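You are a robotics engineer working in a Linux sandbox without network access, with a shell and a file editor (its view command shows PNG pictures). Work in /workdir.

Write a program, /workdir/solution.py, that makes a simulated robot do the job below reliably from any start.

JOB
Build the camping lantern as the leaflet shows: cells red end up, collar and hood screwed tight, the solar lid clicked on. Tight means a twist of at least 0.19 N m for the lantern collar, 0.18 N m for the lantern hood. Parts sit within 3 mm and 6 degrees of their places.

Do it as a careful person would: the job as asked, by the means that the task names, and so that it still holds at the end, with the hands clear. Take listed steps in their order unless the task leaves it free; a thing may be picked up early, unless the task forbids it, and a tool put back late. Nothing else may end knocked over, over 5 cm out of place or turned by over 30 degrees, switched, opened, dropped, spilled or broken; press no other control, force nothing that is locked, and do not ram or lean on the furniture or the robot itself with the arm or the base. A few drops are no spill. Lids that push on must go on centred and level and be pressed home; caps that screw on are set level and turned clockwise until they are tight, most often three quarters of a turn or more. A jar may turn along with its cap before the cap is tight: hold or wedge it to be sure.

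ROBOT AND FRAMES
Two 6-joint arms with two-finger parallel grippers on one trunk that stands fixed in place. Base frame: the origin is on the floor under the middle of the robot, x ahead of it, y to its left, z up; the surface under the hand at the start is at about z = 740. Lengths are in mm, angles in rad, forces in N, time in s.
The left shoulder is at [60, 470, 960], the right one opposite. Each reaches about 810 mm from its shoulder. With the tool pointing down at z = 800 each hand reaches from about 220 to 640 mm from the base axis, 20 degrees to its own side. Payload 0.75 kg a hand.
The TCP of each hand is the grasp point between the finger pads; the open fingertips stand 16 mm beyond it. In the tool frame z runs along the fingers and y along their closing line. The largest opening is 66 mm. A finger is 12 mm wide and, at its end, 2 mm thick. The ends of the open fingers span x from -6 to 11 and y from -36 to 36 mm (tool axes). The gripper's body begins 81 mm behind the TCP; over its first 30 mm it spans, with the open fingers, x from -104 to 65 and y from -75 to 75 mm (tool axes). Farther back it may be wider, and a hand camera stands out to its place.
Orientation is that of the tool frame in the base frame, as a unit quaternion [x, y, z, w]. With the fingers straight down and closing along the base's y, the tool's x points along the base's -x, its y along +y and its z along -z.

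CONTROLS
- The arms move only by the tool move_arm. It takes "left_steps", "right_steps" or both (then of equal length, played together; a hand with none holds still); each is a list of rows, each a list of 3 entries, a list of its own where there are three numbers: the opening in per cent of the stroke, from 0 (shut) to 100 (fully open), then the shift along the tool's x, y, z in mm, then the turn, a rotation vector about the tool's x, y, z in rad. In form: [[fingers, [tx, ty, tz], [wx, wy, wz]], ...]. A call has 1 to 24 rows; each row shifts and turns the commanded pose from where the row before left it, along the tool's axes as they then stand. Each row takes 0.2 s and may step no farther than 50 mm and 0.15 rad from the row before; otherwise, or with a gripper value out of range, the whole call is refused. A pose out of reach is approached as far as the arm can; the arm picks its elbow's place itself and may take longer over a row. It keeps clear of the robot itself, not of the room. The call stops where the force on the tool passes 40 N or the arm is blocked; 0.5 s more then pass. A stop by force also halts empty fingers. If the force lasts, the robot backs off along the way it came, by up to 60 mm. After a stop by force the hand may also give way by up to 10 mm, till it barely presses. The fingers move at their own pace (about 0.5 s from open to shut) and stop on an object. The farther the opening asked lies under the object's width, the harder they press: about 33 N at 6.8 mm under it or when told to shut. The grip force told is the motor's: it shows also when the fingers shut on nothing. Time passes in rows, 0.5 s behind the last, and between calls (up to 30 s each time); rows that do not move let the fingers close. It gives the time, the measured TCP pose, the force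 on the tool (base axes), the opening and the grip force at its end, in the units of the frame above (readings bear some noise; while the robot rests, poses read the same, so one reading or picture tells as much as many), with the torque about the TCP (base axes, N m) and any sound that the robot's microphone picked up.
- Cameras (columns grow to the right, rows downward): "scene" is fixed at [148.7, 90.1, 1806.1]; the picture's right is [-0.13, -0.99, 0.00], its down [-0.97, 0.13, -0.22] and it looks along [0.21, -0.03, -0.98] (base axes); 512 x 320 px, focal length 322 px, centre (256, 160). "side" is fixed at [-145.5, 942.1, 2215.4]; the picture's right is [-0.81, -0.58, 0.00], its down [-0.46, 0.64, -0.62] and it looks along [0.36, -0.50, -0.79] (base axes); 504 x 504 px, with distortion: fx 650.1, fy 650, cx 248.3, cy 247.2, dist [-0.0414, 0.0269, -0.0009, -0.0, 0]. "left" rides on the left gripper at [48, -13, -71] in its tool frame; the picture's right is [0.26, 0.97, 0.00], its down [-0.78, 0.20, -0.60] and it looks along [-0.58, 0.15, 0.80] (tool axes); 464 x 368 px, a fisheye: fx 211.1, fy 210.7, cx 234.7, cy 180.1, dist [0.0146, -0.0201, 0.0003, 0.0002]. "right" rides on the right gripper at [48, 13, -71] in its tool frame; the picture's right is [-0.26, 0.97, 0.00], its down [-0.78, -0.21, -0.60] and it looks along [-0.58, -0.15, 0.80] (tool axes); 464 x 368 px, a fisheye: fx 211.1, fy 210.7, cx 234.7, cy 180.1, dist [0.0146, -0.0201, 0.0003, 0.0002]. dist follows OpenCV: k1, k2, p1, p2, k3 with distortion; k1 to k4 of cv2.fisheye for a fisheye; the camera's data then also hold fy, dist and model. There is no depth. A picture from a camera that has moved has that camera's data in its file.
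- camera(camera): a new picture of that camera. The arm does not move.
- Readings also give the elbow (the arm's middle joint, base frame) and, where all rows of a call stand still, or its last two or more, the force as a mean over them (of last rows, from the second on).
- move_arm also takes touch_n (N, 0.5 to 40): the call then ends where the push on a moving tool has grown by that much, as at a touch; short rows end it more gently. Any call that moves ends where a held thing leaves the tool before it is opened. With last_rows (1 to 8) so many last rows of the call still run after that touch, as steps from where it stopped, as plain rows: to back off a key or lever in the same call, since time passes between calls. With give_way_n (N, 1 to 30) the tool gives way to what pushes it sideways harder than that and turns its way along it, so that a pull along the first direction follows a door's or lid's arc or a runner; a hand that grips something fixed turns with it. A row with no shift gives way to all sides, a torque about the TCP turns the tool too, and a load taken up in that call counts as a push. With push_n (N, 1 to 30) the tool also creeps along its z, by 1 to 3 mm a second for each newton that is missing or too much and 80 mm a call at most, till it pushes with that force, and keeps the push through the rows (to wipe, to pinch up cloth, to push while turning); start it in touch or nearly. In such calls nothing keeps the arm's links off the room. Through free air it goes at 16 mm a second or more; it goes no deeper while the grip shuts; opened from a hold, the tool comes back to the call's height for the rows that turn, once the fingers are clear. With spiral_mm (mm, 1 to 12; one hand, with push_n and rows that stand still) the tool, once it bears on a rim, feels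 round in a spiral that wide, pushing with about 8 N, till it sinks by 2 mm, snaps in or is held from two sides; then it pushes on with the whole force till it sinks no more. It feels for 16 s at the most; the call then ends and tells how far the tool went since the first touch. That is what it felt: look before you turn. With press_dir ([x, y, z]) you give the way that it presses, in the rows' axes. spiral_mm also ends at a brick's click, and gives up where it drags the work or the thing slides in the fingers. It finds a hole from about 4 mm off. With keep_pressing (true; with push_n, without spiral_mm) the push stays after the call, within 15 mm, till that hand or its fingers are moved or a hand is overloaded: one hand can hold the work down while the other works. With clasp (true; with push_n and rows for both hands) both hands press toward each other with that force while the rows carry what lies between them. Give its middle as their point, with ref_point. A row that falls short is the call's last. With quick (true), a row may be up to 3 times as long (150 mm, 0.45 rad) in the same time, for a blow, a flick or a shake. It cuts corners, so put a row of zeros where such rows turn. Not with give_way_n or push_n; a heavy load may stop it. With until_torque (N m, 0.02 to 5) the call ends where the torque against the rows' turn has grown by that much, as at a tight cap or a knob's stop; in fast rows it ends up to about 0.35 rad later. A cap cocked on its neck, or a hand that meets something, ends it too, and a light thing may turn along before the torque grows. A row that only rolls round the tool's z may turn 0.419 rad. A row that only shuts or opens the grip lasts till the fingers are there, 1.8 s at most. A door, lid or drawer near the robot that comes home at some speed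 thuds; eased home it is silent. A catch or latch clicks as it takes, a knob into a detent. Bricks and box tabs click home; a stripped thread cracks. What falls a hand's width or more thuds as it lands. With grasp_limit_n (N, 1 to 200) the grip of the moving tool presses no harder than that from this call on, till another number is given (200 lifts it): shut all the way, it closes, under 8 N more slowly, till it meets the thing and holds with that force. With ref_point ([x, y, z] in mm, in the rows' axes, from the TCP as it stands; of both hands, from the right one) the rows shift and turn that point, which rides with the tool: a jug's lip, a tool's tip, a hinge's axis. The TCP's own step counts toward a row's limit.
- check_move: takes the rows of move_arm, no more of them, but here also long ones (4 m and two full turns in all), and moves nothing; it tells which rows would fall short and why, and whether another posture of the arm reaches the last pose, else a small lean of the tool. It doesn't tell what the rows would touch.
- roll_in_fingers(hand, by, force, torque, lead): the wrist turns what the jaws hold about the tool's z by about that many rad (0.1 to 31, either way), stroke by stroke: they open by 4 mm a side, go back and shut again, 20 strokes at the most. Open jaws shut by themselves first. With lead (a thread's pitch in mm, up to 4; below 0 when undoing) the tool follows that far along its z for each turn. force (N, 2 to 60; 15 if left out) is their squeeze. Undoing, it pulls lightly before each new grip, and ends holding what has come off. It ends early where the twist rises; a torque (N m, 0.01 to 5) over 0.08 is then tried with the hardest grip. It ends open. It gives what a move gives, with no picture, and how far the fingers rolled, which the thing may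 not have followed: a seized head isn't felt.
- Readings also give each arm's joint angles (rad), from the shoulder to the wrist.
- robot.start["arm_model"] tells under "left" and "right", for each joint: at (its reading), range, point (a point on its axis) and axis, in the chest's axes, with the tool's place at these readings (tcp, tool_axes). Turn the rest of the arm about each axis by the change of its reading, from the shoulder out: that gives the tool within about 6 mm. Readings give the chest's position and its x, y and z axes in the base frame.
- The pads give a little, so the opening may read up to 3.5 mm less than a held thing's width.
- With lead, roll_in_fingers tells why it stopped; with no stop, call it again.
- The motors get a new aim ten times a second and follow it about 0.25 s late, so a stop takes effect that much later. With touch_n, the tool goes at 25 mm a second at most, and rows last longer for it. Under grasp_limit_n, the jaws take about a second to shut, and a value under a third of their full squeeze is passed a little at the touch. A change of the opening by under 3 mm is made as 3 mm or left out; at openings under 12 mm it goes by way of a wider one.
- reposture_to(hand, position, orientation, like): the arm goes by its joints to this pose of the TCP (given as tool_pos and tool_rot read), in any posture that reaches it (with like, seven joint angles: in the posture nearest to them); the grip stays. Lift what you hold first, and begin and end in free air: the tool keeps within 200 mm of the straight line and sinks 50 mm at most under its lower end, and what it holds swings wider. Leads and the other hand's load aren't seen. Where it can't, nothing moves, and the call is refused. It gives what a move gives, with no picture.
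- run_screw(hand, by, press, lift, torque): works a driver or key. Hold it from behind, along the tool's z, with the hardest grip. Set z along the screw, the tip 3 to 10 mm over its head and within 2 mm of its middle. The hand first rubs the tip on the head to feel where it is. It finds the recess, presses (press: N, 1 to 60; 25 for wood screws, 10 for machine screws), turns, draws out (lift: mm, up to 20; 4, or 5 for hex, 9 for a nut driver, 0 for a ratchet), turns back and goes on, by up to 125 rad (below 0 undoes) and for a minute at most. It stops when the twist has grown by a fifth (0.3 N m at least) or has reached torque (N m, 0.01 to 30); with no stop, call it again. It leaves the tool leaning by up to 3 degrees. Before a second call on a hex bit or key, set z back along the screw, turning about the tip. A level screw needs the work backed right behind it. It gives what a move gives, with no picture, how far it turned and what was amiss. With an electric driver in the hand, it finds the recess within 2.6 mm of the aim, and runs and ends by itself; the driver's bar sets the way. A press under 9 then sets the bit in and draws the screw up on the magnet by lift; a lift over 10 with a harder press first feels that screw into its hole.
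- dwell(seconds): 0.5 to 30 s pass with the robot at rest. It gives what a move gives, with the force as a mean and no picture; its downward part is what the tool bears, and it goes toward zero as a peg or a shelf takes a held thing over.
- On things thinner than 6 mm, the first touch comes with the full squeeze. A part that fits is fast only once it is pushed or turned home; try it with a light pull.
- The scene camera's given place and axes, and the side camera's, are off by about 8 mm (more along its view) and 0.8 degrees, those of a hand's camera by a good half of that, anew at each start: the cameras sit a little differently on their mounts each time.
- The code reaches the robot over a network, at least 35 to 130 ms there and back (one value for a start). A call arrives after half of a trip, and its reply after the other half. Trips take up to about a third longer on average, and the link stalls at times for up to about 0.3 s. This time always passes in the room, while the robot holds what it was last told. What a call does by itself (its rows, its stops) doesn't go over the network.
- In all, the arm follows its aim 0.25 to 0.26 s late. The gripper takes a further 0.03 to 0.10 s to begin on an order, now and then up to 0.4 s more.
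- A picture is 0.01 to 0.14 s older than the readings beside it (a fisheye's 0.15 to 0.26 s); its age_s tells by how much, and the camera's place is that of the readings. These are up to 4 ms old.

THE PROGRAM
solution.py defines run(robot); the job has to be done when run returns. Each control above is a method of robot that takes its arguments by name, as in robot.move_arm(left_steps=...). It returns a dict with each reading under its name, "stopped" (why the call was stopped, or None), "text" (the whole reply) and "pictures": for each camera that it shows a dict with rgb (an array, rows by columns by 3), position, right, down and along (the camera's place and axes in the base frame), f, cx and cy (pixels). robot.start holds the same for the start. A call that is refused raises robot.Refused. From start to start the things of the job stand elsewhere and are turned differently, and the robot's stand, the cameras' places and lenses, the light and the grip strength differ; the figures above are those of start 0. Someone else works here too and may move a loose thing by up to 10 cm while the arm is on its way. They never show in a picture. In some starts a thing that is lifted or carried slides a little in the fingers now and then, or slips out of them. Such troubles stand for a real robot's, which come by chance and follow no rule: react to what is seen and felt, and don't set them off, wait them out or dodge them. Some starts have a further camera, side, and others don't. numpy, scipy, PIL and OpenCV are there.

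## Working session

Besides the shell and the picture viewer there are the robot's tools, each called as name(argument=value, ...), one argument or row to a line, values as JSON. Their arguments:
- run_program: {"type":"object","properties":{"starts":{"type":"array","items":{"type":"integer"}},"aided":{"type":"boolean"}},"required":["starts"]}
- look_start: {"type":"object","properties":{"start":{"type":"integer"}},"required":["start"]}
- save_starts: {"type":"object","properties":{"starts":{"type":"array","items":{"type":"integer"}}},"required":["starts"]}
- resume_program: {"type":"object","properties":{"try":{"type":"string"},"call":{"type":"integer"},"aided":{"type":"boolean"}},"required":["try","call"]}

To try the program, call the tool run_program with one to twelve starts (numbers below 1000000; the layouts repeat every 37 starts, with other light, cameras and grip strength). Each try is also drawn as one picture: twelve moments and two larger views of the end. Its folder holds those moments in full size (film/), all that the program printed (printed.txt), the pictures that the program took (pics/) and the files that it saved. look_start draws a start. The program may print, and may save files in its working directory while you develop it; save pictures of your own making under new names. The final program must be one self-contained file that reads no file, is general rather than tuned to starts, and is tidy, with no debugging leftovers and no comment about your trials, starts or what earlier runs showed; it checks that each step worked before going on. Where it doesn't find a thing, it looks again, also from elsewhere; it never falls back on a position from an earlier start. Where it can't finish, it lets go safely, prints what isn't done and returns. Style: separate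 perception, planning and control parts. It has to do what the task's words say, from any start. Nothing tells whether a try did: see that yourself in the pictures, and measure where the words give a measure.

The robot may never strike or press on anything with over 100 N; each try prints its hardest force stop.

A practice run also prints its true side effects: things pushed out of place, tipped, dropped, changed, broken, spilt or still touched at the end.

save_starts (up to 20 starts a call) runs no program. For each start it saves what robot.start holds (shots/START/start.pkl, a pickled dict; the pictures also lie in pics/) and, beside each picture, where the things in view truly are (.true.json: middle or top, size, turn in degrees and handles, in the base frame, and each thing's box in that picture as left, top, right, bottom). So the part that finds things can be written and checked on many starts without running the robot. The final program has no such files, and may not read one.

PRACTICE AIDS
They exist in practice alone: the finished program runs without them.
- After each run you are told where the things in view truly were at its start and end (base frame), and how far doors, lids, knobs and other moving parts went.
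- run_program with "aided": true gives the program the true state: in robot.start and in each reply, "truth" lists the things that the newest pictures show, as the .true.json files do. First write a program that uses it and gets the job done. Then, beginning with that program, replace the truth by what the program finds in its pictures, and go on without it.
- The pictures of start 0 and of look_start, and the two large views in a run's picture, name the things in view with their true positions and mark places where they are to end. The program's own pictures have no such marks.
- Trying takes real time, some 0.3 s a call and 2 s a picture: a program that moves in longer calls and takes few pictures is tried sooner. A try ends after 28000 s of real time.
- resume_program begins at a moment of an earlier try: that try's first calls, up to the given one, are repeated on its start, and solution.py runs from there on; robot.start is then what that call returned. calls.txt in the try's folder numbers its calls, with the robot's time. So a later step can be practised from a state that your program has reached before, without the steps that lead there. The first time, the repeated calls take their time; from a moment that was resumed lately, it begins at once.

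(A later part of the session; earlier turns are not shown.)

```bash
cd /workdir && cat src/c_vision.py
```

```text
from b_shapes import *  # build:drop


# ======================================================================================
# Perception: pictures, and fitting shapes to them
# ======================================================================================

class View:
    """A picture of a hand's fisheye camera, with the arm's state at that moment."""

    def __init__(self, picture, model, q, gap, held=None):
        rgb = picture["rgb"].astype(np.float32)
        coarse = rgb[::3, ::3]
        mat = coarse[tint(coarse, "mat") > 0.9]
        if len(mat) > 600:
            model.balance = MAT_COLOUR / np.median(mat, 0)
        self.rgb = rgb * model.balance.astype(np.float32)
        self.focal = np.array([picture["f"], picture["fy"]])
        self.centre = np.array([picture["cx"], picture["cy"]])
        self.bend = np.r_[picture["dist"][::-1], 1]
        self.model, self.q, self.gap, self.held = model, q, gap, held
        self.place()

    def place(self):
        """Takes the camera's pose from the arm's model, and marks the pixels that show the room."""
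        self.tool = self.model.forward(self.q)
        self.jacobian = self.model.chain.jacobian(self.q + self.model.errors[:6])[1]
        self.pose = self.tool @ self.model.mount
        free = np.zeros(self.rgb.shape[:2], np.uint8)
        cv2.circle(free, tuple(int(c) for c in self.centre), int(self.focal[0] * 1.05), 1, -1)
        for sign in (1, -1):
            corners = self.pixels(self.model.mount.inv()((FINGER_SECTIONS + (0, self.gap / 2, 0)) * (1, sign, 1)))
            for pair in zip(corners, corners[1:]):
                cv2.fillConvexPoly(free, cv2.convexHull(np.concatenate(pair).round().astype(np.int32)), 0)
        self.free = cv2.erode(free, np.ones((5, 5), np.uint8), borderValue=0)

    def pixels(self, points):
        """Where points, given in the camera's axes, lie in the picture."""
        off = np.maximum(norm(points[..., :2]), 1e-9)
        angle = np.minimum(np.arctan2(off, points[..., 2]), 1.6)
        return points[..., :2] * (angle * np.polyval(self.bend, angle ** 2) / off)[..., None] * self.focal + self.centre

    def project(self, points):
        return self.pixels(self.pose.inv()(points))

    def rays(self, pixels):
        flat = (np.asarray(pixels, float) - self.centre) / self.focal
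        angle = off = np.maximum(norm(flat), 1e-9)
        for _ in range(5):
            angle = off / np.polyval(self.bend, angle ** 2)
        return np.concatenate([flat * (np.sin(angle) / off)[..., None], np.cos(angle)[..., None]], -1) @ self.pose.R.T

    def on_level(self, pixels, z):
        """Where the pixels' sight lines meet a level."""
        rays = self.rays(pixels)
        return self.pose.p + rays * ((z - self.pose.p[2]) / np.minimum(rays[..., 2:], -1e-3))

    def sample(self, pixels, image=None):
        image = self.rgb if image is None else image
        count = pixels.size // 2
        grid = np.resize(pixels.astype(np.float32), (count // 64 + 1, 64, 2))
        values = cv2.remap(image, grid, None, cv2.INTER_LINEAR).reshape(-1, *image.shape[2:])
        return values[:count].reshape(pixels.shape[:-1] + image.shape[2:])

    def shows(self, points, things=()):
        """Whether points are in the picture, and neither behind a finger nor behind one of the things."""
        shown = self.sample(self.project(points), self.free) > 0
        for thing in things:
            local = thing.pose.inv()
            shown &= ~thing.shape.hit(local(self.pose.p), local(points))
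        if self.held:
            local = (self.tool @ self.held.pose).inv()
            shown &= ~self.held.shape.hit(local(self.pose.p), local(points), margin=1.2)
        return shown

    def across(self, points, tangents, inward):
        """The pixels of edge points, and the directions that lead out across the edges."""
        pixels = self.project(points)
        along = unit(self.project(points + 0.01 * tangents) - pixels)
        normals = np.c_[along[:, 1], -along[:, 0]]
        into = ((self.project(points + 0.01 * inward) - pixels) * normals).sum(1)
        return pixels, normals * np.where(into > 0, -1, 1)[:, None]

    def seek_edges(self, pixels, normals, colour, reach):
        """Seeks along the normals where the colour ends. Gives how far out that is, and whether it was found."""
        steps = np.arange(-reach - 2, reach + 2.01, 0.5)
        level = tint(self.sample(pixels[:, None] + normals[:, None] * steps[:, None]), colour)
        sums = np.cumsum(np.pad(level, ((0, 0), (1, 0))), 1)
        at = np.arange(4, len(steps) - 4)
        drop = (sums[:, at] - sums[:, at - 4] - sums[:, at + 5] + sums[:, at + 1]) / 4
        best = np.argmax(np.tanh(drop) - 0.15 * (steps[at] / reach) ** 2, 1)
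        offsets = steps[at][best]
        window = np.arange(-2.5, 2.51, 0.25)
        for _ in range(2):
            light = self.sample(pixels[:, None] + normals[:, None] * (offsets[:, None] + window)[..., None]) ** 1.5
            outside = light[:, -4:].mean(1, keepdims=True)
            contrast = light[:, :4].mean(1, keepdims=True) - outside
            share = ((light - outside) * contrast).sum(-1) / ((contrast ** 2).sum(-1) + 1e-3)
            offsets = offsets + np.clip((np.clip(share[:, 3:-3], -0.2, 1.2) - 0.5).sum(1) / 4, -0.7, 0.7)
        return offsets, drop[np.arange(len(pixels)), best] > 0.45

    def seek_rim(self, pixels, normals, widths, reach):
        """Seeks along the normals for the middle of a pale line that is so many pixels wide."""
        def level(offsets):
            return tint(self.sample(pixels[:, None] + normals[:, None] * offsets[..., None]), "rim")

        steps, flank = np.arange(-reach, reach + 0.01, 0.5), widths[:, None] / 2 + 1.8
        crest = level(steps) - np.maximum(level(steps - flank), level(steps + flank))
        best = np.argmax(np.tanh(crest) - 0.15 * (steps / reach) ** 2, 1)
        offsets, window = steps[best], np.linspace(-1, 1, 17) * flank
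        for _ in range(2):
            light = level(offsets[:, None] + window)
            light = np.maximum(light - light[:, [0, -1]].max(1, keepdims=True), 1e-6)
            offsets = offsets + (light * window).sum(1) / light.sum(1)
        return offsets, crest[np.arange(len(pixels)), best] > 0.3

    def edges_of(self, thing, things, reach):
        """Matches a thing's edges: their points, the pixels found, the normals and whether each was found."""
        points, tangents, inward, colours, outline = thing.shape.edges(thing.pose.inv()(self.pose.p))
        points, tangents, inward = thing.pose(points), tangents @ thing.pose.R.T, inward @ thing.pose.R.T
        keep = self.shows(points, things) if len(points) else np.zeros(0, bool)
        for other in things:
            local = other.pose.inv()
            alike = outline & np.isin(colours, other.shape.colours) & (colours != "rim")
            keep &= ~(alike & other.shape.hit(local(self.pose.p), local(points), beyond=True))
        points, colours = points[keep], colours[keep]
        pixels, normals = self.across(points, tangents[keep], inward[keep])
        found = np.zeros(len(points), bool)
        for colour in set(colours):
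            these = colours == colour
            if colour == "rim":
                widths = 2 * self.focal[0] / norm(points[these] - self.pose.p)
                offsets, found[these] = self.seek_rim(pixels[these], normals[these], widths, reach)
            else:
                offsets, found[these] = self.seek_edges(pixels[these], normals[these], colour, reach)
            pixels[these] += normals[these] * offsets[:, None]
        return points, pixels, normals, found

    def share(self, points, colour, things=()):
        """How much of what shows at the points has the colour; nan where too few of them show."""
        shown = self.shows(points, things)
        return tint(self.sample(self.project(points[shown])), colour).mean() if shown.sum() > 2 else np.nan

    def likeness(self, thing, things=()):
        """How well the worst of a thing's colours shows where it should."""
        points, normals, colours = thing.shape.skin
        points = thing.pose(points)
        front = (normals @ thing.pose.R.T * unit(self.pose.p - points)).sum(1) > 0.35
        shares = [self.share(points[front & (colours == colour)], colour, [thing, *things])
                  for colour in set(colours[front]) - {"", "rim"}]
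        return min((share for share in shares if np.isfinite(share)), default=float(thing.shape.clear))


class Fit:
    """The pose of a rigid group of things that best explains the edges in some views.

    The things' poses are given in the group's frame. That frame is sought near `start`, with `spread` as the
    doubt about its shift and turn. It stands in the base frame, or in the tool's frame with `in_hand`.
    """

    EDGE_NOISE = 0.8

    def __init__(self, views, things, start, spread, reaches=(6, 3, 2), others=(), in_hand=False):
        self.pose = start
        prior = np.diag(1 / np.array(spread, float) ** 2)
        for reach in reaches:
            misses, slopes, found = (np.concatenate(column) for column in zip(
                *(self._misses(view, things, others, reach, view.tool if in_hand else Pose()) for view in views)))
            pull, step = prior @ start.twist_to(self.pose), np.zeros(6)
            for _ in range(5):
                weights = found / (1 + ((misses + slopes @ step) / (reach / 4)) ** 2) / self.EDGE_NOISE ** 2
                information = slopes.T @ (slopes * weights[:, None]) + prior
                step = -np.linalg.solve(information, slopes.T @ (weights * misses) + pull)
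            self.pose = self.pose.nudged(step)
        self.misses = (misses + slopes @ step)[found]
        self.matched, self.expected = int((np.abs(self.misses) < 1.0).sum()), len(found)
        self.support = self.matched / max(self.expected, 12)
        self.doubt = np.sqrt(np.diag(np.linalg.inv(information)))

    def _misses(self, view, things, others, reach, parent):
        """How far the edges lie off, how that changes with the group's pose, and which were found at all."""
        placed = [thing.within(parent @ self.pose) for thing in things]
        points, pixels, normals, found = (np.concatenate(column) for column in zip(
            *(view.edges_of(thing, [*placed, *others], reach) for thing in placed)))
        shifted = view.project(points + np.r_[np.zeros((1, 3)), parent.R.T * 0.01][:, None])
        misses = ((shifted - pixels) * normals).sum(-1)
        slopes = (misses[1:] - misses[0]).T / 0.01
        return misses[0], np.c_[slopes, np.cross(parent.inv()(points) - self.pose.p, slopes)], found


def fit_mount(model, views):
    """Finds how the camera sits on the hand, from the edges of the fingers at several openings."""
    nominal, spread = model.mount, np.array([4, 4, 4, 0.005, 0.005, 0.005])
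    twist = np.zeros(6)
    for reach in (30, 30, 20, 10, 5, 2):
        matches = []
        for view in views:
            edges = []
            for (first, last, inward, *least), sign in itertools.product(FINGER_EDGES, (1, -1)):
                if view.gap >= least[int(sign * nominal.p[1] > 0)]:
                    line = np.linspace(first, last, 4 + int(norm(np.subtract(first, last)) / 6))
                    line = (line + (0, view.gap / 2, 0)) * (1, sign, 1)
                    edges += [(point, unit(line[-1] - line[0]), inward) for point in line]
            points, tangents, inward = np.array(edges).transpose(1, 0, 2)
            view.pose = nominal.nudged(twist)
            pixels, normals = view.across(points, tangents, inward)
            offsets, found = view.seek_edges(pixels, normals, "black", reach)
            matches.append((points[found], (pixels + normals * offsets[:, None])[found], normals[found]))
        points, pixels, normals = (np.concatenate(column) for column in zip(*matches))
        for _ in range(4):
            misses = np.array([((views[0].pixels(nominal.nudged(twist + step).inv()(points)) - pixels) * normals).sum(1)
                               for step in np.r_[np.zeros((1, 6)), np.eye(6) * 1e-5]])
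            slopes = (misses[1:] - misses[0]).T / 1e-5
            weights = 1 / ((reach / 5) ** 2 + misses[0] ** 2)
            twist -= np.linalg.solve(slopes.T @ (slopes * weights[:, None]) + np.diag(spread ** -2.0),
                                     slopes.T @ (weights * misses[0]) + twist / spread ** 2)
    model.mount = nominal.nudged(twist)
    return np.median(np.abs(misses[0])) < 0.5


class ArmModel:
    """Where an arm's tool and camera truly are, given its readings."""

    SPREAD = np.array([0.015, 0.015, 0.02, 0.035, 0.035, 0.04, 6, 6, 4])

    def __init__(self, start, side):
        self.chain = Chain(start, side)
        self.errors = np.zeros(9)
        self.balance = np.ones(3)
        picture = start["pictures"][side]
        axes = Rotation.from_matrix(np.array([picture["right"], picture["down"], picture["along"]]).T)
        self.mount = self.chain.tool.inv() @ Pose(picture["position"], axes.as_matrix())

    def forward(self, q):
        return self.chain.forward(q + self.errors[:6]).shifted(self.errors[6:])

    def inverse(self, pose, q):
        q = self.chain.inverse(pose.shifted(-self.errors[6:]), q + self.errors[:6])
        return None if q is None else q - self.errors[:6]

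    def slack(self, pose):
        """How much farther the arm could well stretch."""
        return self.chain.reach - self.chain.stretch(pose.shifted(-self.errors[6:]))

    def posture(self, pose):
        """The joint angles that give a true pose, or None where it is out of reach."""
        if self.slack(pose) < -9:
            return None
        q = self.inverse(pose, self.chain.guess(pose))
        return q if q is not None and self.chain.allows(q) else None
```

```bash
cd /workdir && cat src/d_scene.py
```

```text
from c_vision import *  # build:drop

# ======================================================================================
# Perception: finding the parts, and calibrating the arms on them
# ======================================================================================

GRID_STEP = 4.0
GRID = np.stack(np.meshgrid(np.arange(180, 820, GRID_STEP), np.arange(-680, 680, GRID_STEP), TABLE,
                            indexing="ij"), -1)[:, :, 0]
SIGHT = 560.0
# What gives a standing part away: a colour, at a height, between two radii.
MARKS = {"foot": ("green", 35, 20, 27), "cell": ("red", 45, 0, 7), "collar": ("yellow", 30, 0, 28),
         "tower": ("white", 40, 3, 9), "globe": ("rim", 60, 24, 27), "cone": ("white", 18, 4, 26),
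         "hood": ("green", 14, 0, 28), "lid": ("yellow", 8, 19, 26)}
# How far a guess may be off, in shift and in turn.
UNCALIBRATED = (20, 20, 15, 0.02, 0.02, 0.5)
LEVEL = (20, 20, 15, 0.002, 0.002, 0.5)
ON_TABLE = (8, 8, 0.3, 0.002, 0.002, 0.5)


def ring(radius, count=36):
    return heading(np.linspace(0, 2 * np.pi, count, endpoint=False)) * radius


def marked_places(view, colour, height, inner, outer):
    """The places on the table over which a picture shows a ring or disc of a colour."""
    image = tint(view.rgb, colour)
    if colour == "rim":
        image = ramp(cv2.morphologyEx(cv2.blur(image, (2, 2)), cv2.MORPH_TOPHAT, np.ones((7, 7))), 0.2, 0.7)
    places, pixels = (cv2.resize(grid, None, fx=2, fy=2) for grid in (GRID, view.project(GRID + UP * height)))
    steps = np.arange(-20, 21) * GRID_STEP / 2
    radii = np.hypot(*np.meshgrid(steps, steps))
    mark, surround = (radii >= inner) & (radii <= outer), (radii > outer + 2) & (radii < outer + 10)
    score = cv2.filter2D(view.sample(pixels, image * view.free), -1, mark / mark.sum() - surround / surround.sum())
    peaks = (score == cv2.dilate(score, np.ones((15, 15)))) & (score > 0.25)
    places = places[peaks][np.argsort(-score[peaks])]
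    return places[norm(places - view.pose.p) < SIGHT][:10]


class Sighting:
    """A part as one picture shows it near a guess, and how sure that is."""

    def __init__(self, view, guess, spread, others=(), reaches=(8, 8, 5, 3, 2), turns=3):
        shape, bare = guess.shape, [Thing(guess.kind, Pose())]
        turns = np.arange(turns) / turns * shape.period if shape.period else [0]
        fit = max((Fit([view], bare, guess.pose @ Pose(R=rot(UP * turn)), spread, reaches, others) for turn in turns),
                  key=lambda fit: fit.matched)
        thing = Thing(guess.kind, fit.pose)
        self.view, self.kind, self.fit, self.seen = view, guess.kind, fit, view.pose.inv() @ fit.pose
        support = fit.support
        if self.kind == "cell" and view.share(thing.pose.p + ring(16), "mat", [thing]) < 0.5:
            support = min(support * 1.6, 0.9)  # its grey end doesn't stand out from the rack
        self.score = support * view.likeness(thing, others) * (view.shows(thing.points, others).mean() > 0.5)

    @property
    def thing(self):
        return Thing(self.kind, self.view.pose @ self.seen)

    @property
    def place(self):
        """Where the part stands, if it stands on the table."""
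        thing = self.thing
        way = thing.middle - self.view.pose.p
        return thing.pose.p + way * (TABLE - thing.pose.p[2]) / way[2] * thing.upright

    @property
    def sharpness(self):
        """Scales a miss by what the picture can tell: much across the line of sight, and little along it."""
        way = self.thing.middle - self.view.pose.p
        across, along = 0.15 + 0.0015 * norm(way), 4e-4 * norm(way) ** 2 / np.sqrt(SHAPES[self.kind].radius)
        return rot(swing(-UP, unit(way))).T / np.array([[across], [across], [along]])


def apart(sightings):
    """Of sightings that claim the same spot, the best."""
    kept = []
    for sighting in sorted(sightings, key=lambda sighting: -sighting.score):
        if not any(sighting.thing.overlaps(other.thing) for other in kept):
            kept.append(sighting)
    return kept


def on_mat(view, thing):
    """Whether mat shows round a thing, as it doesn't round the leaflet's drawings."""
    return view.share(thing.middle * (1, 1, 0) + UP * TABLE + ring(thing.shape.radius + 24), "mat", [thing]) > 0.3


def standing_parts(view, kinds, spread, others=()):
    """Sightings of the upright parts of these kinds in a picture."""
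    found = []
    for kind in kinds:
        for place in marked_places(view, *MARKS[kind]):
            guess = Thing(kind, Pose(place))
            if on_mat(view, guess) and (kind == "foot" or view.likeness(guess) > 0.25):
                sighting = Sighting(view, guess, spread, others)
                if sighting.score > 0.5 and norm(sighting.thing.pose.p - place) < 0.14 * norm(place - view.pose.p):
                    found.append(sighting)
    return apart(found)


def lying_parts(view, kind, others):
    """Sightings of parts of a kind that lie on their side."""
    colour, along, radius = MARKS[kind][0], {"cell": 44, "tower": 20}[kind], SHAPES[kind].radius
    found = []
    for place in marked_places(view, "pale" if kind == "tower" else colour, radius, 0, radius):
        guesses = [Thing(kind, Pose(place + UP * radius - way * along, rot(swing(UP, way)))) for way in ring(1, 48)]
        guess = max(guesses, key=view.likeness)
        if view.likeness(guess) > 0.5 and on_mat(view, guess):
            found.append(Sighting(view, guess, ON_TABLE, others))
    return apart([sighting for sighting in found if sighting.score > 0.55])


def clusters(sightings, gate):
    """Sorts sightings of standing parts into groups that are of one part each."""
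    places = np.array([sighting.place for sighting in sightings]).reshape(-1, 3)
    kinds = np.array([sighting.kind for sighting in sightings])
    near = (norm(places[:, None] - places) < gate) & (kinds[:, None] == kinds)
    groups = []
    while near.any():
        members = near[near.sum(1).argmax()].copy()
        groups.append(list(itertools.compress(sightings, members)))
        near[members], near[:, members] = False, False
    return groups


def adjust(models, groups, slack):
    """Sets the arms' errors so that each part is seen in one place on the table. Gives the parts."""
    middles = np.array([np.median([sighting.thing.middle for sighting in group], 0) for group in groups])
    rises = np.array([Thing(group[0].kind, Pose()).middle for group in groups])
    spread = np.r_[np.tile(ArmModel.SPREAD, len(models)),
                   np.ravel([(1e3, 1e3, 3 if group[0].kind == "cell" else 0.3) for group in groups])]
    first = 9 * len(models)
    for _ in range(6):
        rows, misses = [], []
        for index, group in enumerate(groups):
            for sighting in group:
                view, middle, scale = sighting.view, sighting.thing.middle, sighting.sharpness
                row, at = np.zeros((3, len(spread))), 9 * models.index(view.model)
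                row[:, at:at + 9] = np.c_[np.c_[scale, np.cross(middle - view.tool.p, scale)] @ view.jacobian, scale]
                row[:, first + 3 * index:first + 3 * index + 3] = -scale
                rows.append(row)
                misses.append(scale @ (middle - middles[index]))
        misses, rows = np.array(misses), np.concatenate(rows)
        weights = np.repeat(1 / (1 + (norm(misses) / slack) ** 2), 3)
        off = np.r_[np.ravel([model.errors for model in models]), np.ravel((middles - rises - TABLE) * UP)]
        step = -np.linalg.solve(rows.T @ (rows * weights[:, None]) + np.diag(spread ** -2.0),
                                rows.T @ (weights * misses.ravel()) + off / spread ** 2)
        for model, change in zip(models, step[:first].reshape(-1, 9)):
            model.errors = model.errors + change
        middles += step[first:].reshape(-1, 3)
        for view in {sighting.view for group in groups for sighting in group}:
            view.place()
    return [Thing(group[0].kind, Pose(place, max(group, key=lambda sighting: sighting.score).thing.pose.levelled().R))
            for group, place in zip(groups, middles - rises)]


def calibrate(models, sightings):
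    """Finds the arms' errors from sightings of standing parts. Gives the parts, or None if too few were seen."""
    for gate, slack in ((50, 20), (25, 6), (12, 3), (6, 2)):
        if gate < 10:
            again = (Sighting(sighting.view, Thing(sighting.kind, sighting.thing.pose.levelled()), LEVEL,
                              reaches=(3, 2), turns=1) for sighting in sightings)
            sightings = [sighting for sighting in again if sighting.score > 0.55]
        groups = [group for group in clusters(sightings, gate)
                  if len(group) > 1 + (gate > 10) and (gate < 20 or group[0].kind != "cell")]
        if any(sum(sighting.view.model is model for group in groups for sighting in group) < 12 for model in models):
            return None
        things = adjust(models, groups, slack)
    return [thing for k, thing in enumerate(things) if not any(thing.overlaps(other) for other in things[:k])]


class Scene:
    """What is believed to be on the table: loose parts, the lantern so far, the leaflet and the bare mat."""

    LEAFLET = np.array([(0.45 * up, across, 0.89 * up) for up in range(0, 301, 15) for across in range(-210, 211, 15)])

    def __init__(self, views, things):
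        self.things, self.lantern, self.lost = things, None, set()
        self.looks, self.mat, self.white = np.zeros((3, *GRID.shape[:2]), np.float32)
        for view in views:
            view.place()
            self.chart(view)
        self.leaflet = self._leaflet()(self.LEAFLET)

    @property
    def everything(self):
        return self.things + (self.lantern.things if self.lantern else [])

    def chart(self, view):
        """Counts, for each place on the table, how often it was in sight, and showed mat or paper."""
        near = norm(GRID - view.pose.p) < SIGHT
        shown = view.shows(GRID[near], self.everything)
        rgb = view.sample(view.project(GRID))[near]
        self.looks[near] += shown
        self.mat[near] += shown * (tint(rgb, "mat") > 0.6)
        self.white[near] += shown * tint(rgb, "white")

    def _leaflet(self):
        """The middle of the leaflet's lower edge: a line with mat before it and paper behind."""
        paper = (self.white - self.mat) / (self.looks + 0.5)
        steps = np.arange(-66, 67) * GRID_STEP
        x, y = np.meshgrid(steps, steps, indexing="ij")
        best = []
        for turn in np.arange(-30, 31, 2) * DEG:
            back, side = x * np.cos(turn) + y * np.sin(turn), np.abs(y * np.cos(turn) - x * np.sin(turn))
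            edge = (np.abs(back) < 12) * np.where(side < 210, np.sign(back), -0.5 * (side < 250))
            score = cv2.filter2D(paper, -1, edge, borderType=cv2.BORDER_CONSTANT) * (GRID[..., 0] > 450)
            best.append((score.max(), turn, score.argmax()))
        _, turn, index = max(best)
        return Pose(GRID.reshape(-1, 3)[index], rot(UP * turn))

    @property
    def bare(self):
        """Where there is mat, be it under a part."""
        bare = self.mat > 0.25 * self.looks
        for thing in self.everything:
            bare |= thing.distance(GRID + UP * thing.shape.radius * (not thing.upright)) < 7
        return cv2.medianBlur(bare.astype(np.uint8), 3) > 0

    def update(self, view):
        """Forgets the parts that a picture shows gone."""
        for thing in list(self.things):
            others = self.besides(thing)
            if norm(thing.middle - view.pose.p) < SIGHT and view.shows(thing.points, others).mean() > 0.7:
                if view.share(thing.points, "mat", others) > 0.6 and view.likeness(thing, others) < 0.3:
                    self.forget(thing)
        self.chart(view)

    def forget(self, thing):
        note("FORGET", thing.kind, thing.pose.p)  # build:note
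        self.things = [other for other in self.things if other is not thing]
        self.lost.add(thing.kind)

    def loose(self, kind):
        return [thing for thing in self.things if thing.kind == kind]

    def besides(self, thing):
        return [other for other in self.everything if other is not thing]

    def locate(self, view, thing):
        """Corrects a part's pose from a close picture. Tells whether it is there."""
        spread = np.add(ON_TABLE, (0, 0, 1.0 * (thing.kind == "cell"), 0, 0, 0))
        sighting = Sighting(view, thing, spread, self.besides(thing), reaches=(14, 8, 4, 2))
        note("locate", thing.kind, sighting.score, sighting.fit.support, sighting.thing.pose.p - thing.pose.p)  # build:note
        if sighting.score > 0.5:
            thing.pose = sighting.thing.pose
        else:
            self.forget(thing)
        return thing in self.things

    def discover(self, views, kind):
        """Takes in the parts of a kind that at least two of the pictures show anew."""
        known, found = self.everything, []
        for view in views:
            found += standing_parts(view, [kind], ON_TABLE, known)
            if kind in ("cell", "tower"):
                found += lying_parts(view, kind, known)
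        for group in clusters(found, 5):
            thing = max(group, key=lambda sighting: sighting.fit.matched).thing
            if len(group) > 1 and self.missing(kind) and thing.distance(self.leaflet).min() > 3:
                if not any(thing.overlaps(other) for other in self.everything):
                    self.things.append(thing)

    def missing(self, kind):
        return sum(thing.kind == kind for thing in self.everything) < (3 if kind == "cell" else 1)


def locate_held(view):
    """Corrects the pose of the part in the hand."""
    held, view.held = view.held, None
    fit = Fit([view], [Thing(held.kind, Pose())], held.pose, (1.5, 0.5, 1.5, 0.01, 0.03, 0.1), (10, 5, 2), in_hand=True)
    note("inhand", fit.support, fit.expected, held.pose.twist_to(fit.pose) * [1, 1, 1, 57, 57, 57], fit.pose.p)  # build:note
    if fit.support > 0.4:
        held.pose = fit.pose
    view.held = held


class Lantern:
    """The foot, and the parts that are on it, given in its frame."""

    def __init__(self, pose):
        self.pose, self.parts = pose, [Thing("foot", Pose())]

    @property
    def things(self):
        return [part.within(self.pose) for part in self.parts]

    @property
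    def height(self):
        return max(part.pose.p[2] + part.shape.height for part in self.parts)

    def locate(self, view, place=None):
        """Corrects the pose from a picture. Tells whether the lantern is where it was, or near the place."""
        start = Pose(self.pose.p if place is None else place, self.pose.R).at_level(TABLE).levelled()
        fit = max((Fit([view], self.parts, start @ Pose(R=rot(UP * turn)), ON_TABLE, (12, 8, 4, 2))
                   for turn in (0, -0.6, 0.6)), key=lambda fit: fit.matched)
        note("lantern", fit.support, fit.expected, self.pose.twist_to(fit.pose), fit.pose.p)  # build:note
        if fit.support > 0.35:
            self.pose = fit.pose
        return fit.support > 0.35

    def seek(self, view):
        """Finds the lantern anywhere in a picture, by its uppermost wide part."""
        part = [part for part in self.parts if part.shape.radius > 20][-1]
        colour, height, inner, outer = MARKS[part.kind]
        return any(self.locate(view, place) for place in marked_places(view, colour, part.pose.p[2] + height, inner, outer))

    def measure_top(self, view):
        """Corrects the pose of the newest part from a picture. Gives the height of its underside."""
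        self.locate(view)
        *below, top = self.things
        sighting = Sighting(view, top, (1, 1, 5, 0.005, 0.005, 0.5), below)
        note("TOP", top.kind, sighting.fit.support, sighting.fit.expected, self.pose.inv()(sighting.thing.pose.p), sighting.thing.pose.p[2] - TABLE)  # build:note
        if sighting.fit.support > 0.35:
            self.parts[-1].pose = (self.pose.inv() @ sighting.thing.pose).levelled()
        return self.things[-1].pose.p[2] - TABLE
```

```bash
cd /workdir && cat src/e_planning.py src/f_control.py
```

```text
from d_scene import *  # build:drop

# ======================================================================================
# Planning
# ======================================================================================

# How high over a part's underside the TCP takes it.
GRIP_HEIGHT = {"foot": 30, "cell": 42, "collar": 34, "tower": 33, "globe": 56, "cone": 27, "hood": 20.5, "lid": 19.3}
# How high over the table a part's underside is: where it enters the lantern, where it may be let go, and at last.
MOUTH = {"cell": 40, "collar": 40, "tower": 136, "globe": 67, "cone": 136, "hood": 136, "lid": 145}
LODGED = {"cell": 21, "collar": 35, "tower": 67, "globe": 61, "cone": 110, "hood": 130, "lid": 141}
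SEAT = {"cell": 4, "collar": 30.3, "tower": 67, "globe": 60.7, "cone": 109, "hood": 127, "lid": 141}
FULL_OPENING = 66.0
STROKE = 5.3
CEILING = TABLE + 260


def tool_pose(position, facing, lean=0.0):
    """The tool with its camera facing that way, and its fingers leaning that much ahead of straight down."""
    return Pose(position, rot(UP * facing) @ rot([0, -lean, 0]) @ np.diag([-1.0, 1.0, -1.0]))


def outward(model, place):
    """The direction from an arm's shoulder to a place."""
    return bearing(place - model.chain.shoulder)


def within_reach(model, pose):
    """The pose, drawn toward the shoulder as far as need be."""
    return pose.shifted(heading(outward(model, pose.p)) * 1.2 * min(model.slack(pose) + 6, 0))


def opening_for(thing):
    return min(2 * thing.shape.radius + 16, FULL_OPENING)


def hover_height(*things):
    """How high the TCP is while the fingertips are well over these things."""
    return max(thing.points[:, 2].max() for thing in things) + FINGERTIP + 18


def hand_boxes(opening):
    """Boxes round a finger, the gripper's body and its camera mounts, as corners in the tool's axes, y mirrored."""
    y = opening / 2
    return np.array([((-5, y, 6), (10, y + 6, FINGERTIP)), ((-10, y + 1, -8), (13, y + 12, 6)),
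                     ((-21, y + 2, -36), (19, y + 24, -8)), ((-28, y + 5, -75), (29, y + 40, -36)),
                     ((-36, 0, -130), (36, 75, -78)), ((-104, 0, -140), (-30, 38, -76)),
                     ((30, 0, -120), (66, 32, -60)), ((-40, 0, -230), (40, 45, -130))], float)


class Obstacles:
    """The table, and points on everything that a hand could meet on it. Where there is no mat, a rack may be."""

    RACK = 20.0

    def __init__(self, scene, things):
        low = GRID[~scene.bare & (scene.looks > 2)]
        self.points = np.concatenate([scene.leaflet, low + UP * self.RACK, *(thing.points for thing in things)])

    def clearance(self, tool, opening, held=None):
        """How far the hand, and what it holds, is from the nearest of them. The fingers may go down to the table."""
        local = tool.inv()(self.points[norm(self.points - tool((0, 0, -50))) < 170])
        boxes, mirrored = hand_boxes(opening), np.c_[local[:, 0], np.abs(local[:, 1]), local[:, 2]]
        gaps = norm(mirrored - np.clip(mirrored, boxes[:, :1], boxes[:, 1:]))
        over_table = (boxes[3:] * tool.R[2]).min(1).sum(1).min() + tool.p[2] - TABLE
        return min(gaps.min(initial=40), held.distance(local).min(initial=40) if held else 40, over_table)

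    def crossing(self, start, goal, opening, held=None):
        """The lowest level at which the tool can cross from above one pose to above another."""
        way = start.twist_to(goal)
        level = min(start.p[2], goal.p[2])
        for share in np.linspace(0, 1, int(norm(way[:2]) / 12 + norm(way[3:]) / 0.15) + 2):
            pose = start.nudged(way * share)
            while level < CEILING and self.clearance(pose.at_level(level), opening, held) < 14:
                level += 6
        return level


class Grasp:
    """A way for one arm to take a part."""

    def __init__(self, model, facing, lean):
        self.model, self.facing, self.lean, self.cost = model, facing, lean, 0.0

    def pose(self, thing):
        tilt = abs(np.sin(self.lean))
        if thing.upright:
            pad = 0.0 if thing.kind in ("collar", "hood") else 2.0
            height = GRIP_HEIGHT[thing.kind] - FINGERTIP * (1 - np.cos(self.lean)) + 6 * tilt
            return tool_pose(thing.pose(UP * height), self.facing, self.lean) @ Pose((-pad, 0, 0))
        facing = self.facing + wrap(bearing(thing.pose.axis) - self.facing, np.pi)
        tip = tool_pose(thing.pose(UP * thing.shape.height * 0.6), facing, self.lean)
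        return tip.at_level(TABLE + max(thing.shape.radius - 9, 0) + 1 + 6 * tilt) @ Pose((-2.5, 0, -FINGERTIP))

    def rights(self, thing):
        """Whether the wrist is far enough toward a part's top end to stand it up."""
        return self.pose(thing).axis @ thing.pose.axis < -0.6


def grasps(scene, models, thing, leans):
    """The ways to take a part, the best first."""
    obstacles, found = Obstacles(scene, scene.besides(thing)), []
    for model in models:
        if not thing.upright:
            facings, leans = bearing(thing.pose.axis) + np.array([0, np.pi]), np.arange(-38, 47, 7) * DEG
        elif thing.shape.corners:
            facings = bearing(thing.pose.R[:, 1]) + np.arange(0, 360, 60) * DEG
        else:
            facings = outward(model, thing.pose.p) + np.arange(0, 360, 15) * DEG
        for grasp in (Grasp(model, facing, lean) for facing in facings for lean in leans):
            pose = grasp.pose(thing)
            slack = model.slack(pose)
            clearance = obstacles.clearance(pose, opening_for(thing)) if slack > 0 else 0
            if clearance > 0.5:
                grasp.cost = (20 * ramp(clearance, 12, 0) ** 2 + 6 * abs(grasp.lean) + 2 * ramp(slack, 20, 0)
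                              + 0.3 * wrap(grasp.facing - outward(model, pose.p)) ** 2 + 15 * (not grasp.rights(thing)))
                found.append(grasp)
    found.sort(key=lambda grasp: grasp.cost)
    return (grasp for grasp in found if can_come_down(grasp.model, grasp.pose(thing), hover_height(thing)))


def can_come_down(model, pose, level):
    return all(model.posture(end) is not None for end in (pose, within_reach(model, pose.at_level(level))))


def free_room(scene, things):
    """For each place on the table, how far it is from where the mat ends or from one of the things."""
    room = cv2.distanceTransform(scene.bare.astype(np.uint8), cv2.DIST_L2, 5) * GRID_STEP
    benches = cv2.connectedComponents((room > 20).astype(np.uint8))[1]
    room[benches != np.bincount(benches[benches > 0]).argmax()] = 0
    for thing in things:
        room = np.minimum(room, norm((GRID - thing.middle)[..., :2]) - (thing.shape.radius if thing.upright else 35))
    return room


def spare_reach(model, places, height):
    """How much farther than these places an arm reaches, with its tool upright at a height over the table."""
    wrists = places * (1, 1, 0) + UP * (TABLE + height + norm(model.chain.wrist))
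    return model.chain.reach - norm(wrists - model.chain.shoulder - model.errors[6:])


def can_build(model, place, kind):
    return spare_reach(model, place, 155 + GRIP_HEIGHT[kind]) > -5


def choose_site(scene, models, foot):
    """Where to build: a roomy place that both arms reach, or else one of them."""
    room = free_room(scene, scene.besides(foot))
    worse, better = np.sort([spare_reach(model, GRID, 205) for model in models], 0)
    cost = (6 * ramp(room, 85, 45) ** 2 + 100 * ramp(room, 45, 25) + 200 * ((better < 8) | (better > 250))
            + 4 * ramp(worse, 12, 6) + 2 * (worse < 8) * ramp(better, 60, 8)
            + np.abs(GRID[..., 1]) / 150 + norm(GRID - foot.pose.p) / 1000)
    return GRID.reshape(-1, 3)[cost.argmin()]


def relay_places(scene, thing, takers):
    """Places to set a part down for one of the arms to take it from straight above, the best first."""
    room = free_room(scene, scene.besides(thing)) - thing.shape.radius
    spare = np.max([spare_reach(model, GRID, 120) for model in takers], 0)
    cost = (20 * ramp(room, 40, 10) ** 2 + 100 * ((room < 10) | (spare < 15) | (spare > 300)) + ramp(spare, 50, 15)
            + norm(GRID - thing.pose.p) / 100 + np.abs(GRID[..., 1]) / 200)
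    for other in scene.besides(thing):
        if other.kind in ("foot", "collar"):
            cost += 10 * ramp(norm((GRID - other.pose.p)[..., :2]), 130, 90)
    places = []
    while cost.min() < 100 and len(places) < 40:
        places.append(GRID.reshape(-1, 3)[cost.argmin()])
        cost[norm(GRID - places[-1]) < 25] = np.inf
    return places


def placings(model, held, now, places, obstacles):
    """Poses of the tool that stand the held part on a place, the best first; then those that lay it there."""
    upright = (now @ held.pose).levelled().R
    stands = ([Pose(place, rot(UP * turn) @ upright) for turn in np.arange(0, 360, 15) * DEG] for place in places)
    flat = (now @ held.pose).R
    lays = ([Pose(place + UP * held.shape.width / 2, rot(UP * (outward(model, place) + turn - bearing(flat[:, 2]))) @ flat)
             @ Pose(-UP * held.shape.height / 2) for turn in (np.pi / 2, -np.pi / 2)]
            for place in places if abs(flat[2, 2]) < 0.2)
    for ends in itertools.chain(stands, lays):
        found = []
        for pose in (end @ held.pose.inv() for end in ends):
            if model.slack(pose) > 0 and pose.axis[2] < -0.55 and can_come_down(model, pose, pose.p[2] + 60):
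                clearance = obstacles.clearance(pose, opening_for(held), held)
                twist = wrap(bearing(-pose.R[:, 0]) - outward(model, pose.p))
                if clearance > 4:
                    cost = 20 * ramp(clearance, 14, 0) ** 2 + 0.2 * norm(now.twist_to(pose)[3:]) + 0.3 * twist ** 2
                    found.append((cost, pose))
        yield from (pose for _, pose in sorted(found, key=lambda entry: entry[0]))


class Search:
    """Where to feel next for a mouth that lies a little off from where it was seen."""

    OFFSETS = np.stack(np.meshgrid(*[np.arange(-5, 5.01, 0.2)] * 2), -1)

    def __init__(self):
        self.odds = (1 + (norm(self.OFFSETS) / 1.3) ** 2) ** -2.5

    def best(self):
        return self.OFFSETS.reshape(-1, 2)[cv2.GaussianBlur(self.odds, (0, 0), 2.5).argmax()]

    def missed(self, offset):
        self.odds *= 1 - 0.85 * np.exp(-(norm(self.OFFSETS - offset) / 0.9) ** 2)
from e_planning import *  # build:drop


# ======================================================================================
# Control
# ======================================================================================

class Setback(Exception):
    """A step didn't work; it may be tried again."""


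class Arm:
    """Brings a soft arm to true poses, by closing a loop over its readings.

    Each joint sags under its load and trails its aim by some play, so the aim is set ahead by both.
    """

    PLAY = np.array([5.0, 13.0, 5.0, 1.5, 0.5, 5.0]) * 1e-3
    STIFFNESS = np.array([43.0, 265.0, 227.0, 10.4, 37.0, 10.4])
    DROOP = np.array([0, 5.5e-5, 0, 0, 0, 0])  # per mm of the tool's lever about each joint
    TIGHT = 0.28  # half as much again as the leaflet asks, since the reading is rough

    def __init__(self, robot, side):
        self.robot, self.side = robot, side
        self.model = ArmModel(robot.start, side)
        self.chain = self.model.chain
        # At the start the hand is told to point straight down, and hangs a little under its aim.
        told = self.chain.tool.nudged(np.r_[9 * UP, swing(self.chain.tool.axis, -UP)])
        self.aim = self.chain.inverse(told, self.chain.at)
        self.bias = np.zeros(6)
        self.opening = FULL_OPENING
        self.held = None
        self.read(robot.start)

    def read(self, reply):
        """Takes in a reply. The joint angles come in coarse steps, and are refined with the tool's pose."""
        reading = {key[len(self.side) + 1:]: value for key, value in reply.items() if key.startswith(self.side)}
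        q = np.array(reading["joint angles"])[JOINTS]
        tool, J = self.chain.jacobian(q)
        weights = 1 / np.array([0.1] * 3 + [6e-4] * 3)
        off = tool.twist_to(Pose(reading["tool_pos"], Rotation.from_quat(reading["tool_rot"]).as_matrix()))
        J = J * weights[:, None]
        self.q = q + np.linalg.solve(J.T @ J + np.eye(6) / 5e-4 ** 2, J.T @ (off * weights))
        self.force, self.moment = np.array(reading["ft_force"]), np.array(reading["moment"])
        self.gap, self.text = reading["finger_gap"], reply.get("text", "")
        sound = " ".join(line for line in self.text.splitlines() if not line.startswith(("left", "right", "chest", "time")))  # build:note
        if sound: note("SOUND", sound)  # build:note

    @property
    def pose(self):
        return self.model.forward(self.q)

    def grips(self, thing):
        """Whether the fingers are shut on something as wide as the thing."""
        return self.opening == 0 and -5.5 < self.gap - thing.shape.width < 3.5

    def sag(self, q):
        return self.bias + self.DROOP * self.chain.jacobian(q)[1][2]

    def send(self, aims, openings=None):
        """Plays joint aims, each in as few rows as it takes."""
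        rows = []
        for aim, self.opening in zip(aims, openings or [self.opening] * len(aims)):
            way = self.chain.forward(self.aim).twist_to(self.chain.forward(aim))
            count = int(max(norm(way[:3]) / 45, norm(way[3:]) / 0.14)) + 1
            poses = [self.chain.forward(q) for q in np.linspace(self.aim, aim, count + 1)]
            for step in (a.inv() @ b for a, b in zip(poses, poses[1:])):
                rows.append([100 * self.opening / FULL_OPENING, step.p.tolist(), rotvec(step.R).tolist()])
            self.aim = np.array(aim)
        for first in range(0, len(rows), 24):
            reply = self.robot.move_arm(**{f"{self.side}_steps": rows[first:first + 24]})
            self.read(reply)
            if reply["stopped"] or "out of reach" in self.text:
                self.aim = self.q.copy()
                raise Setback(f"the {self.side} arm was stopped ({reply['stopped'] or 'out of reach'})")

    def follow(self, path):
        """Runs along joint angles, and learns the sag from where that ends, unless the tool rests on something."""
        aims, before, lead = [], self.q, np.clip(self.aim - self.q - self.sag(self.q), -self.PLAY, self.PLAY)
        for q in path:
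            share = ramp(np.abs(q - before), 0, 1.5e-3)
            lead = share * np.sign(q - before) * self.PLAY + (1 - share) * lead / 2
            aims.append(q + self.sag(q) + lead)
            before = q
        self.send(aims)
        note("  go", self.side[0], len(path), self.pose.p, rot(-UP * outward(self.model, self.pose.p)) @ (self.pose.p - self.model.forward(path[-1]).p), ((self.q - path[-1]) * 1000).round(), self.force, self.gap, (self.bias * 1000).round())  # build:note
        if self.force[2] < 3:
            self.bias += 0.3 * np.clip(path[-1] - self.q, -0.01, 0.01)

    def posture(self, pose):
        q = self.model.posture(pose)
        if q is None:
            raise Setback(f"the {self.side} arm doesn't reach {pose.p.round()}")
        return q

    def line(self, first, pose, stride):
        """Joint angles along a straight line from a posture to a pose."""
        last, start = self.posture(pose), self.model.forward(first).p
        poses = [self.model.forward(q) for q in np.linspace(first, last, 7)]
        turn = 6 * max(norm(a.twist_to(b)[3:]) for a, b in zip(poses, poses[1:]))
        count = int(max(norm(pose.p - start) / stride, turn / 0.12, np.abs(last - first).max() / 0.15)) + 1
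        path = []
        for share in np.arange(1, count + 1) / count:
            q = first + (last - first) * share
            straight = self.model.inverse(Pose(start + (pose.p - start) * share, self.model.forward(q).R), q)
            path.append(straight if straight is not None and self.chain.allows(straight) else q)
        return path

    def move(self, *poses, stride=25.0):
        path = [self.q]
        for pose in poses:
            path += self.line(path[-1], pose, stride)
        self.follow(path[1:])

    def rise(self, level):
        self.move(within_reach(self.model, self.pose.at_level(level)), stride=8)

    def settle(self, pose, tolerance=0.7):
        """Edges toward a pose till the tool is that near it."""
        for _ in range(8):
            if norm((pose.p - self.pose.p) * (1, 1, 0.4)) < tolerance:
                break
            self.move(pose)

    def lower(self, pose, stride=5.0):
        """Goes down to a pose step by step, till it is there or rests on something. Tells how far above it stays."""
        count = int(abs(self.pose.p[2] - pose.p[2]) / stride) + 1
        for level in np.linspace(self.pose.p[2], pose.p[2], count + 1)[1:]:
            self.move(pose.at_level(level))
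            if self.pose.p[2] - level > (1.5 if self.force[2] > 4 else 9):
                break
        return self.pose.p[2] - pose.p[2]

    def bear(self, poses, force):
        """Runs through poses at the level where the tool rests, pressing straight down with about that force."""
        aims, q = [], self.q
        for pose in poses:
            q = self.model.inverse(pose.at_level(self.pose.p[2]), q)
            if q is None:
                raise Setback(f"the {self.side} arm doesn't reach {pose.p.round()}")
            torque = -force * self.chain.jacobian(q)[1][2] / 1000
            aims.append(q + self.sag(q) + torque / self.STIFFNESS + np.clip(torque / 0.5, -1, 1) * self.PLAY)
        self.send(aims)
        note("  bear", force, self.pose.p, rot(-UP * outward(self.model, self.pose.p)) @ (self.pose.p - pose.p), ((self.q - q) * 1000).round(), "roll %.2f" % self.q[5], self.force, self.moment, self.gap)  # build:note

    def relax(self):
        self.bear([self.pose], 0)

    def press(self, pose, most):
        """Presses ever harder on what the tool rests on, till that clicks. Tells whether it did."""
        level, clicked = self.pose.p[2], False
        for force in np.arange(6, most + 1, 3):
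            self.bear([pose], force)
            clicked = "click" in self.text
            if clicked or self.pose.p[2] < level - 8 or norm((self.pose.p - pose.p)[:2]) > 6:
                break
        self.relax()
        return clicked

    def screw(self, pose, twists):
        """Turns the held cap clockwise for one stroke. Tells whether it got tight.

        Pressing on the cap keeps the lantern from turning along. The twists felt on this cap are added to the
        list; the first of them are those of the free thread and the wrist's own friction.
        """
        axis, turned, snug = pose(self.held.pose.p), 0.0, 0
        while turned < STROKE and snug < 24 and norm(self.pose.p - pose.p) < 8 and self.grips(self.held):
            rising = len(twists) > 3 and np.mean(twists[-2:]) - np.median(twists[:10]) > 0.05
            snug = snug + 1 if rising else 0
            angles = np.minimum(turned + np.array([0.08] if rising else [0.13, 0.26, 0.39]), STROKE)
            self.bear([pose.turned(-UP * angle, axis) for angle in angles], min(10 + 1.5 * snug, 19))
            turned = angles[-1]
            twists.append(self.moment[2])
            if max(np.mean(twists[-2:]), twists[-1] - 0.06) - np.median(twists[:10]) > self.TIGHT:
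                return True
        return False

    def grip(self, opening):
        self.send([self.aim] * 4, [opening] * 4)

    def release(self, opening):
        """Stops pushing, and eases the fingers open."""
        self.relax()
        self.send([self.aim] * 12, np.repeat(np.clip(self.gap + np.array([-3, 1, 4, 99]), 0, opening), 3).tolist())
        self.held = None

    def look(self):
        self.read(self.robot.dwell(seconds=0.5))
        picture = self.robot.camera(camera=self.side)["pictures"][self.side]
        return View(picture, self.model, self.q, self.gap, self.held)
```

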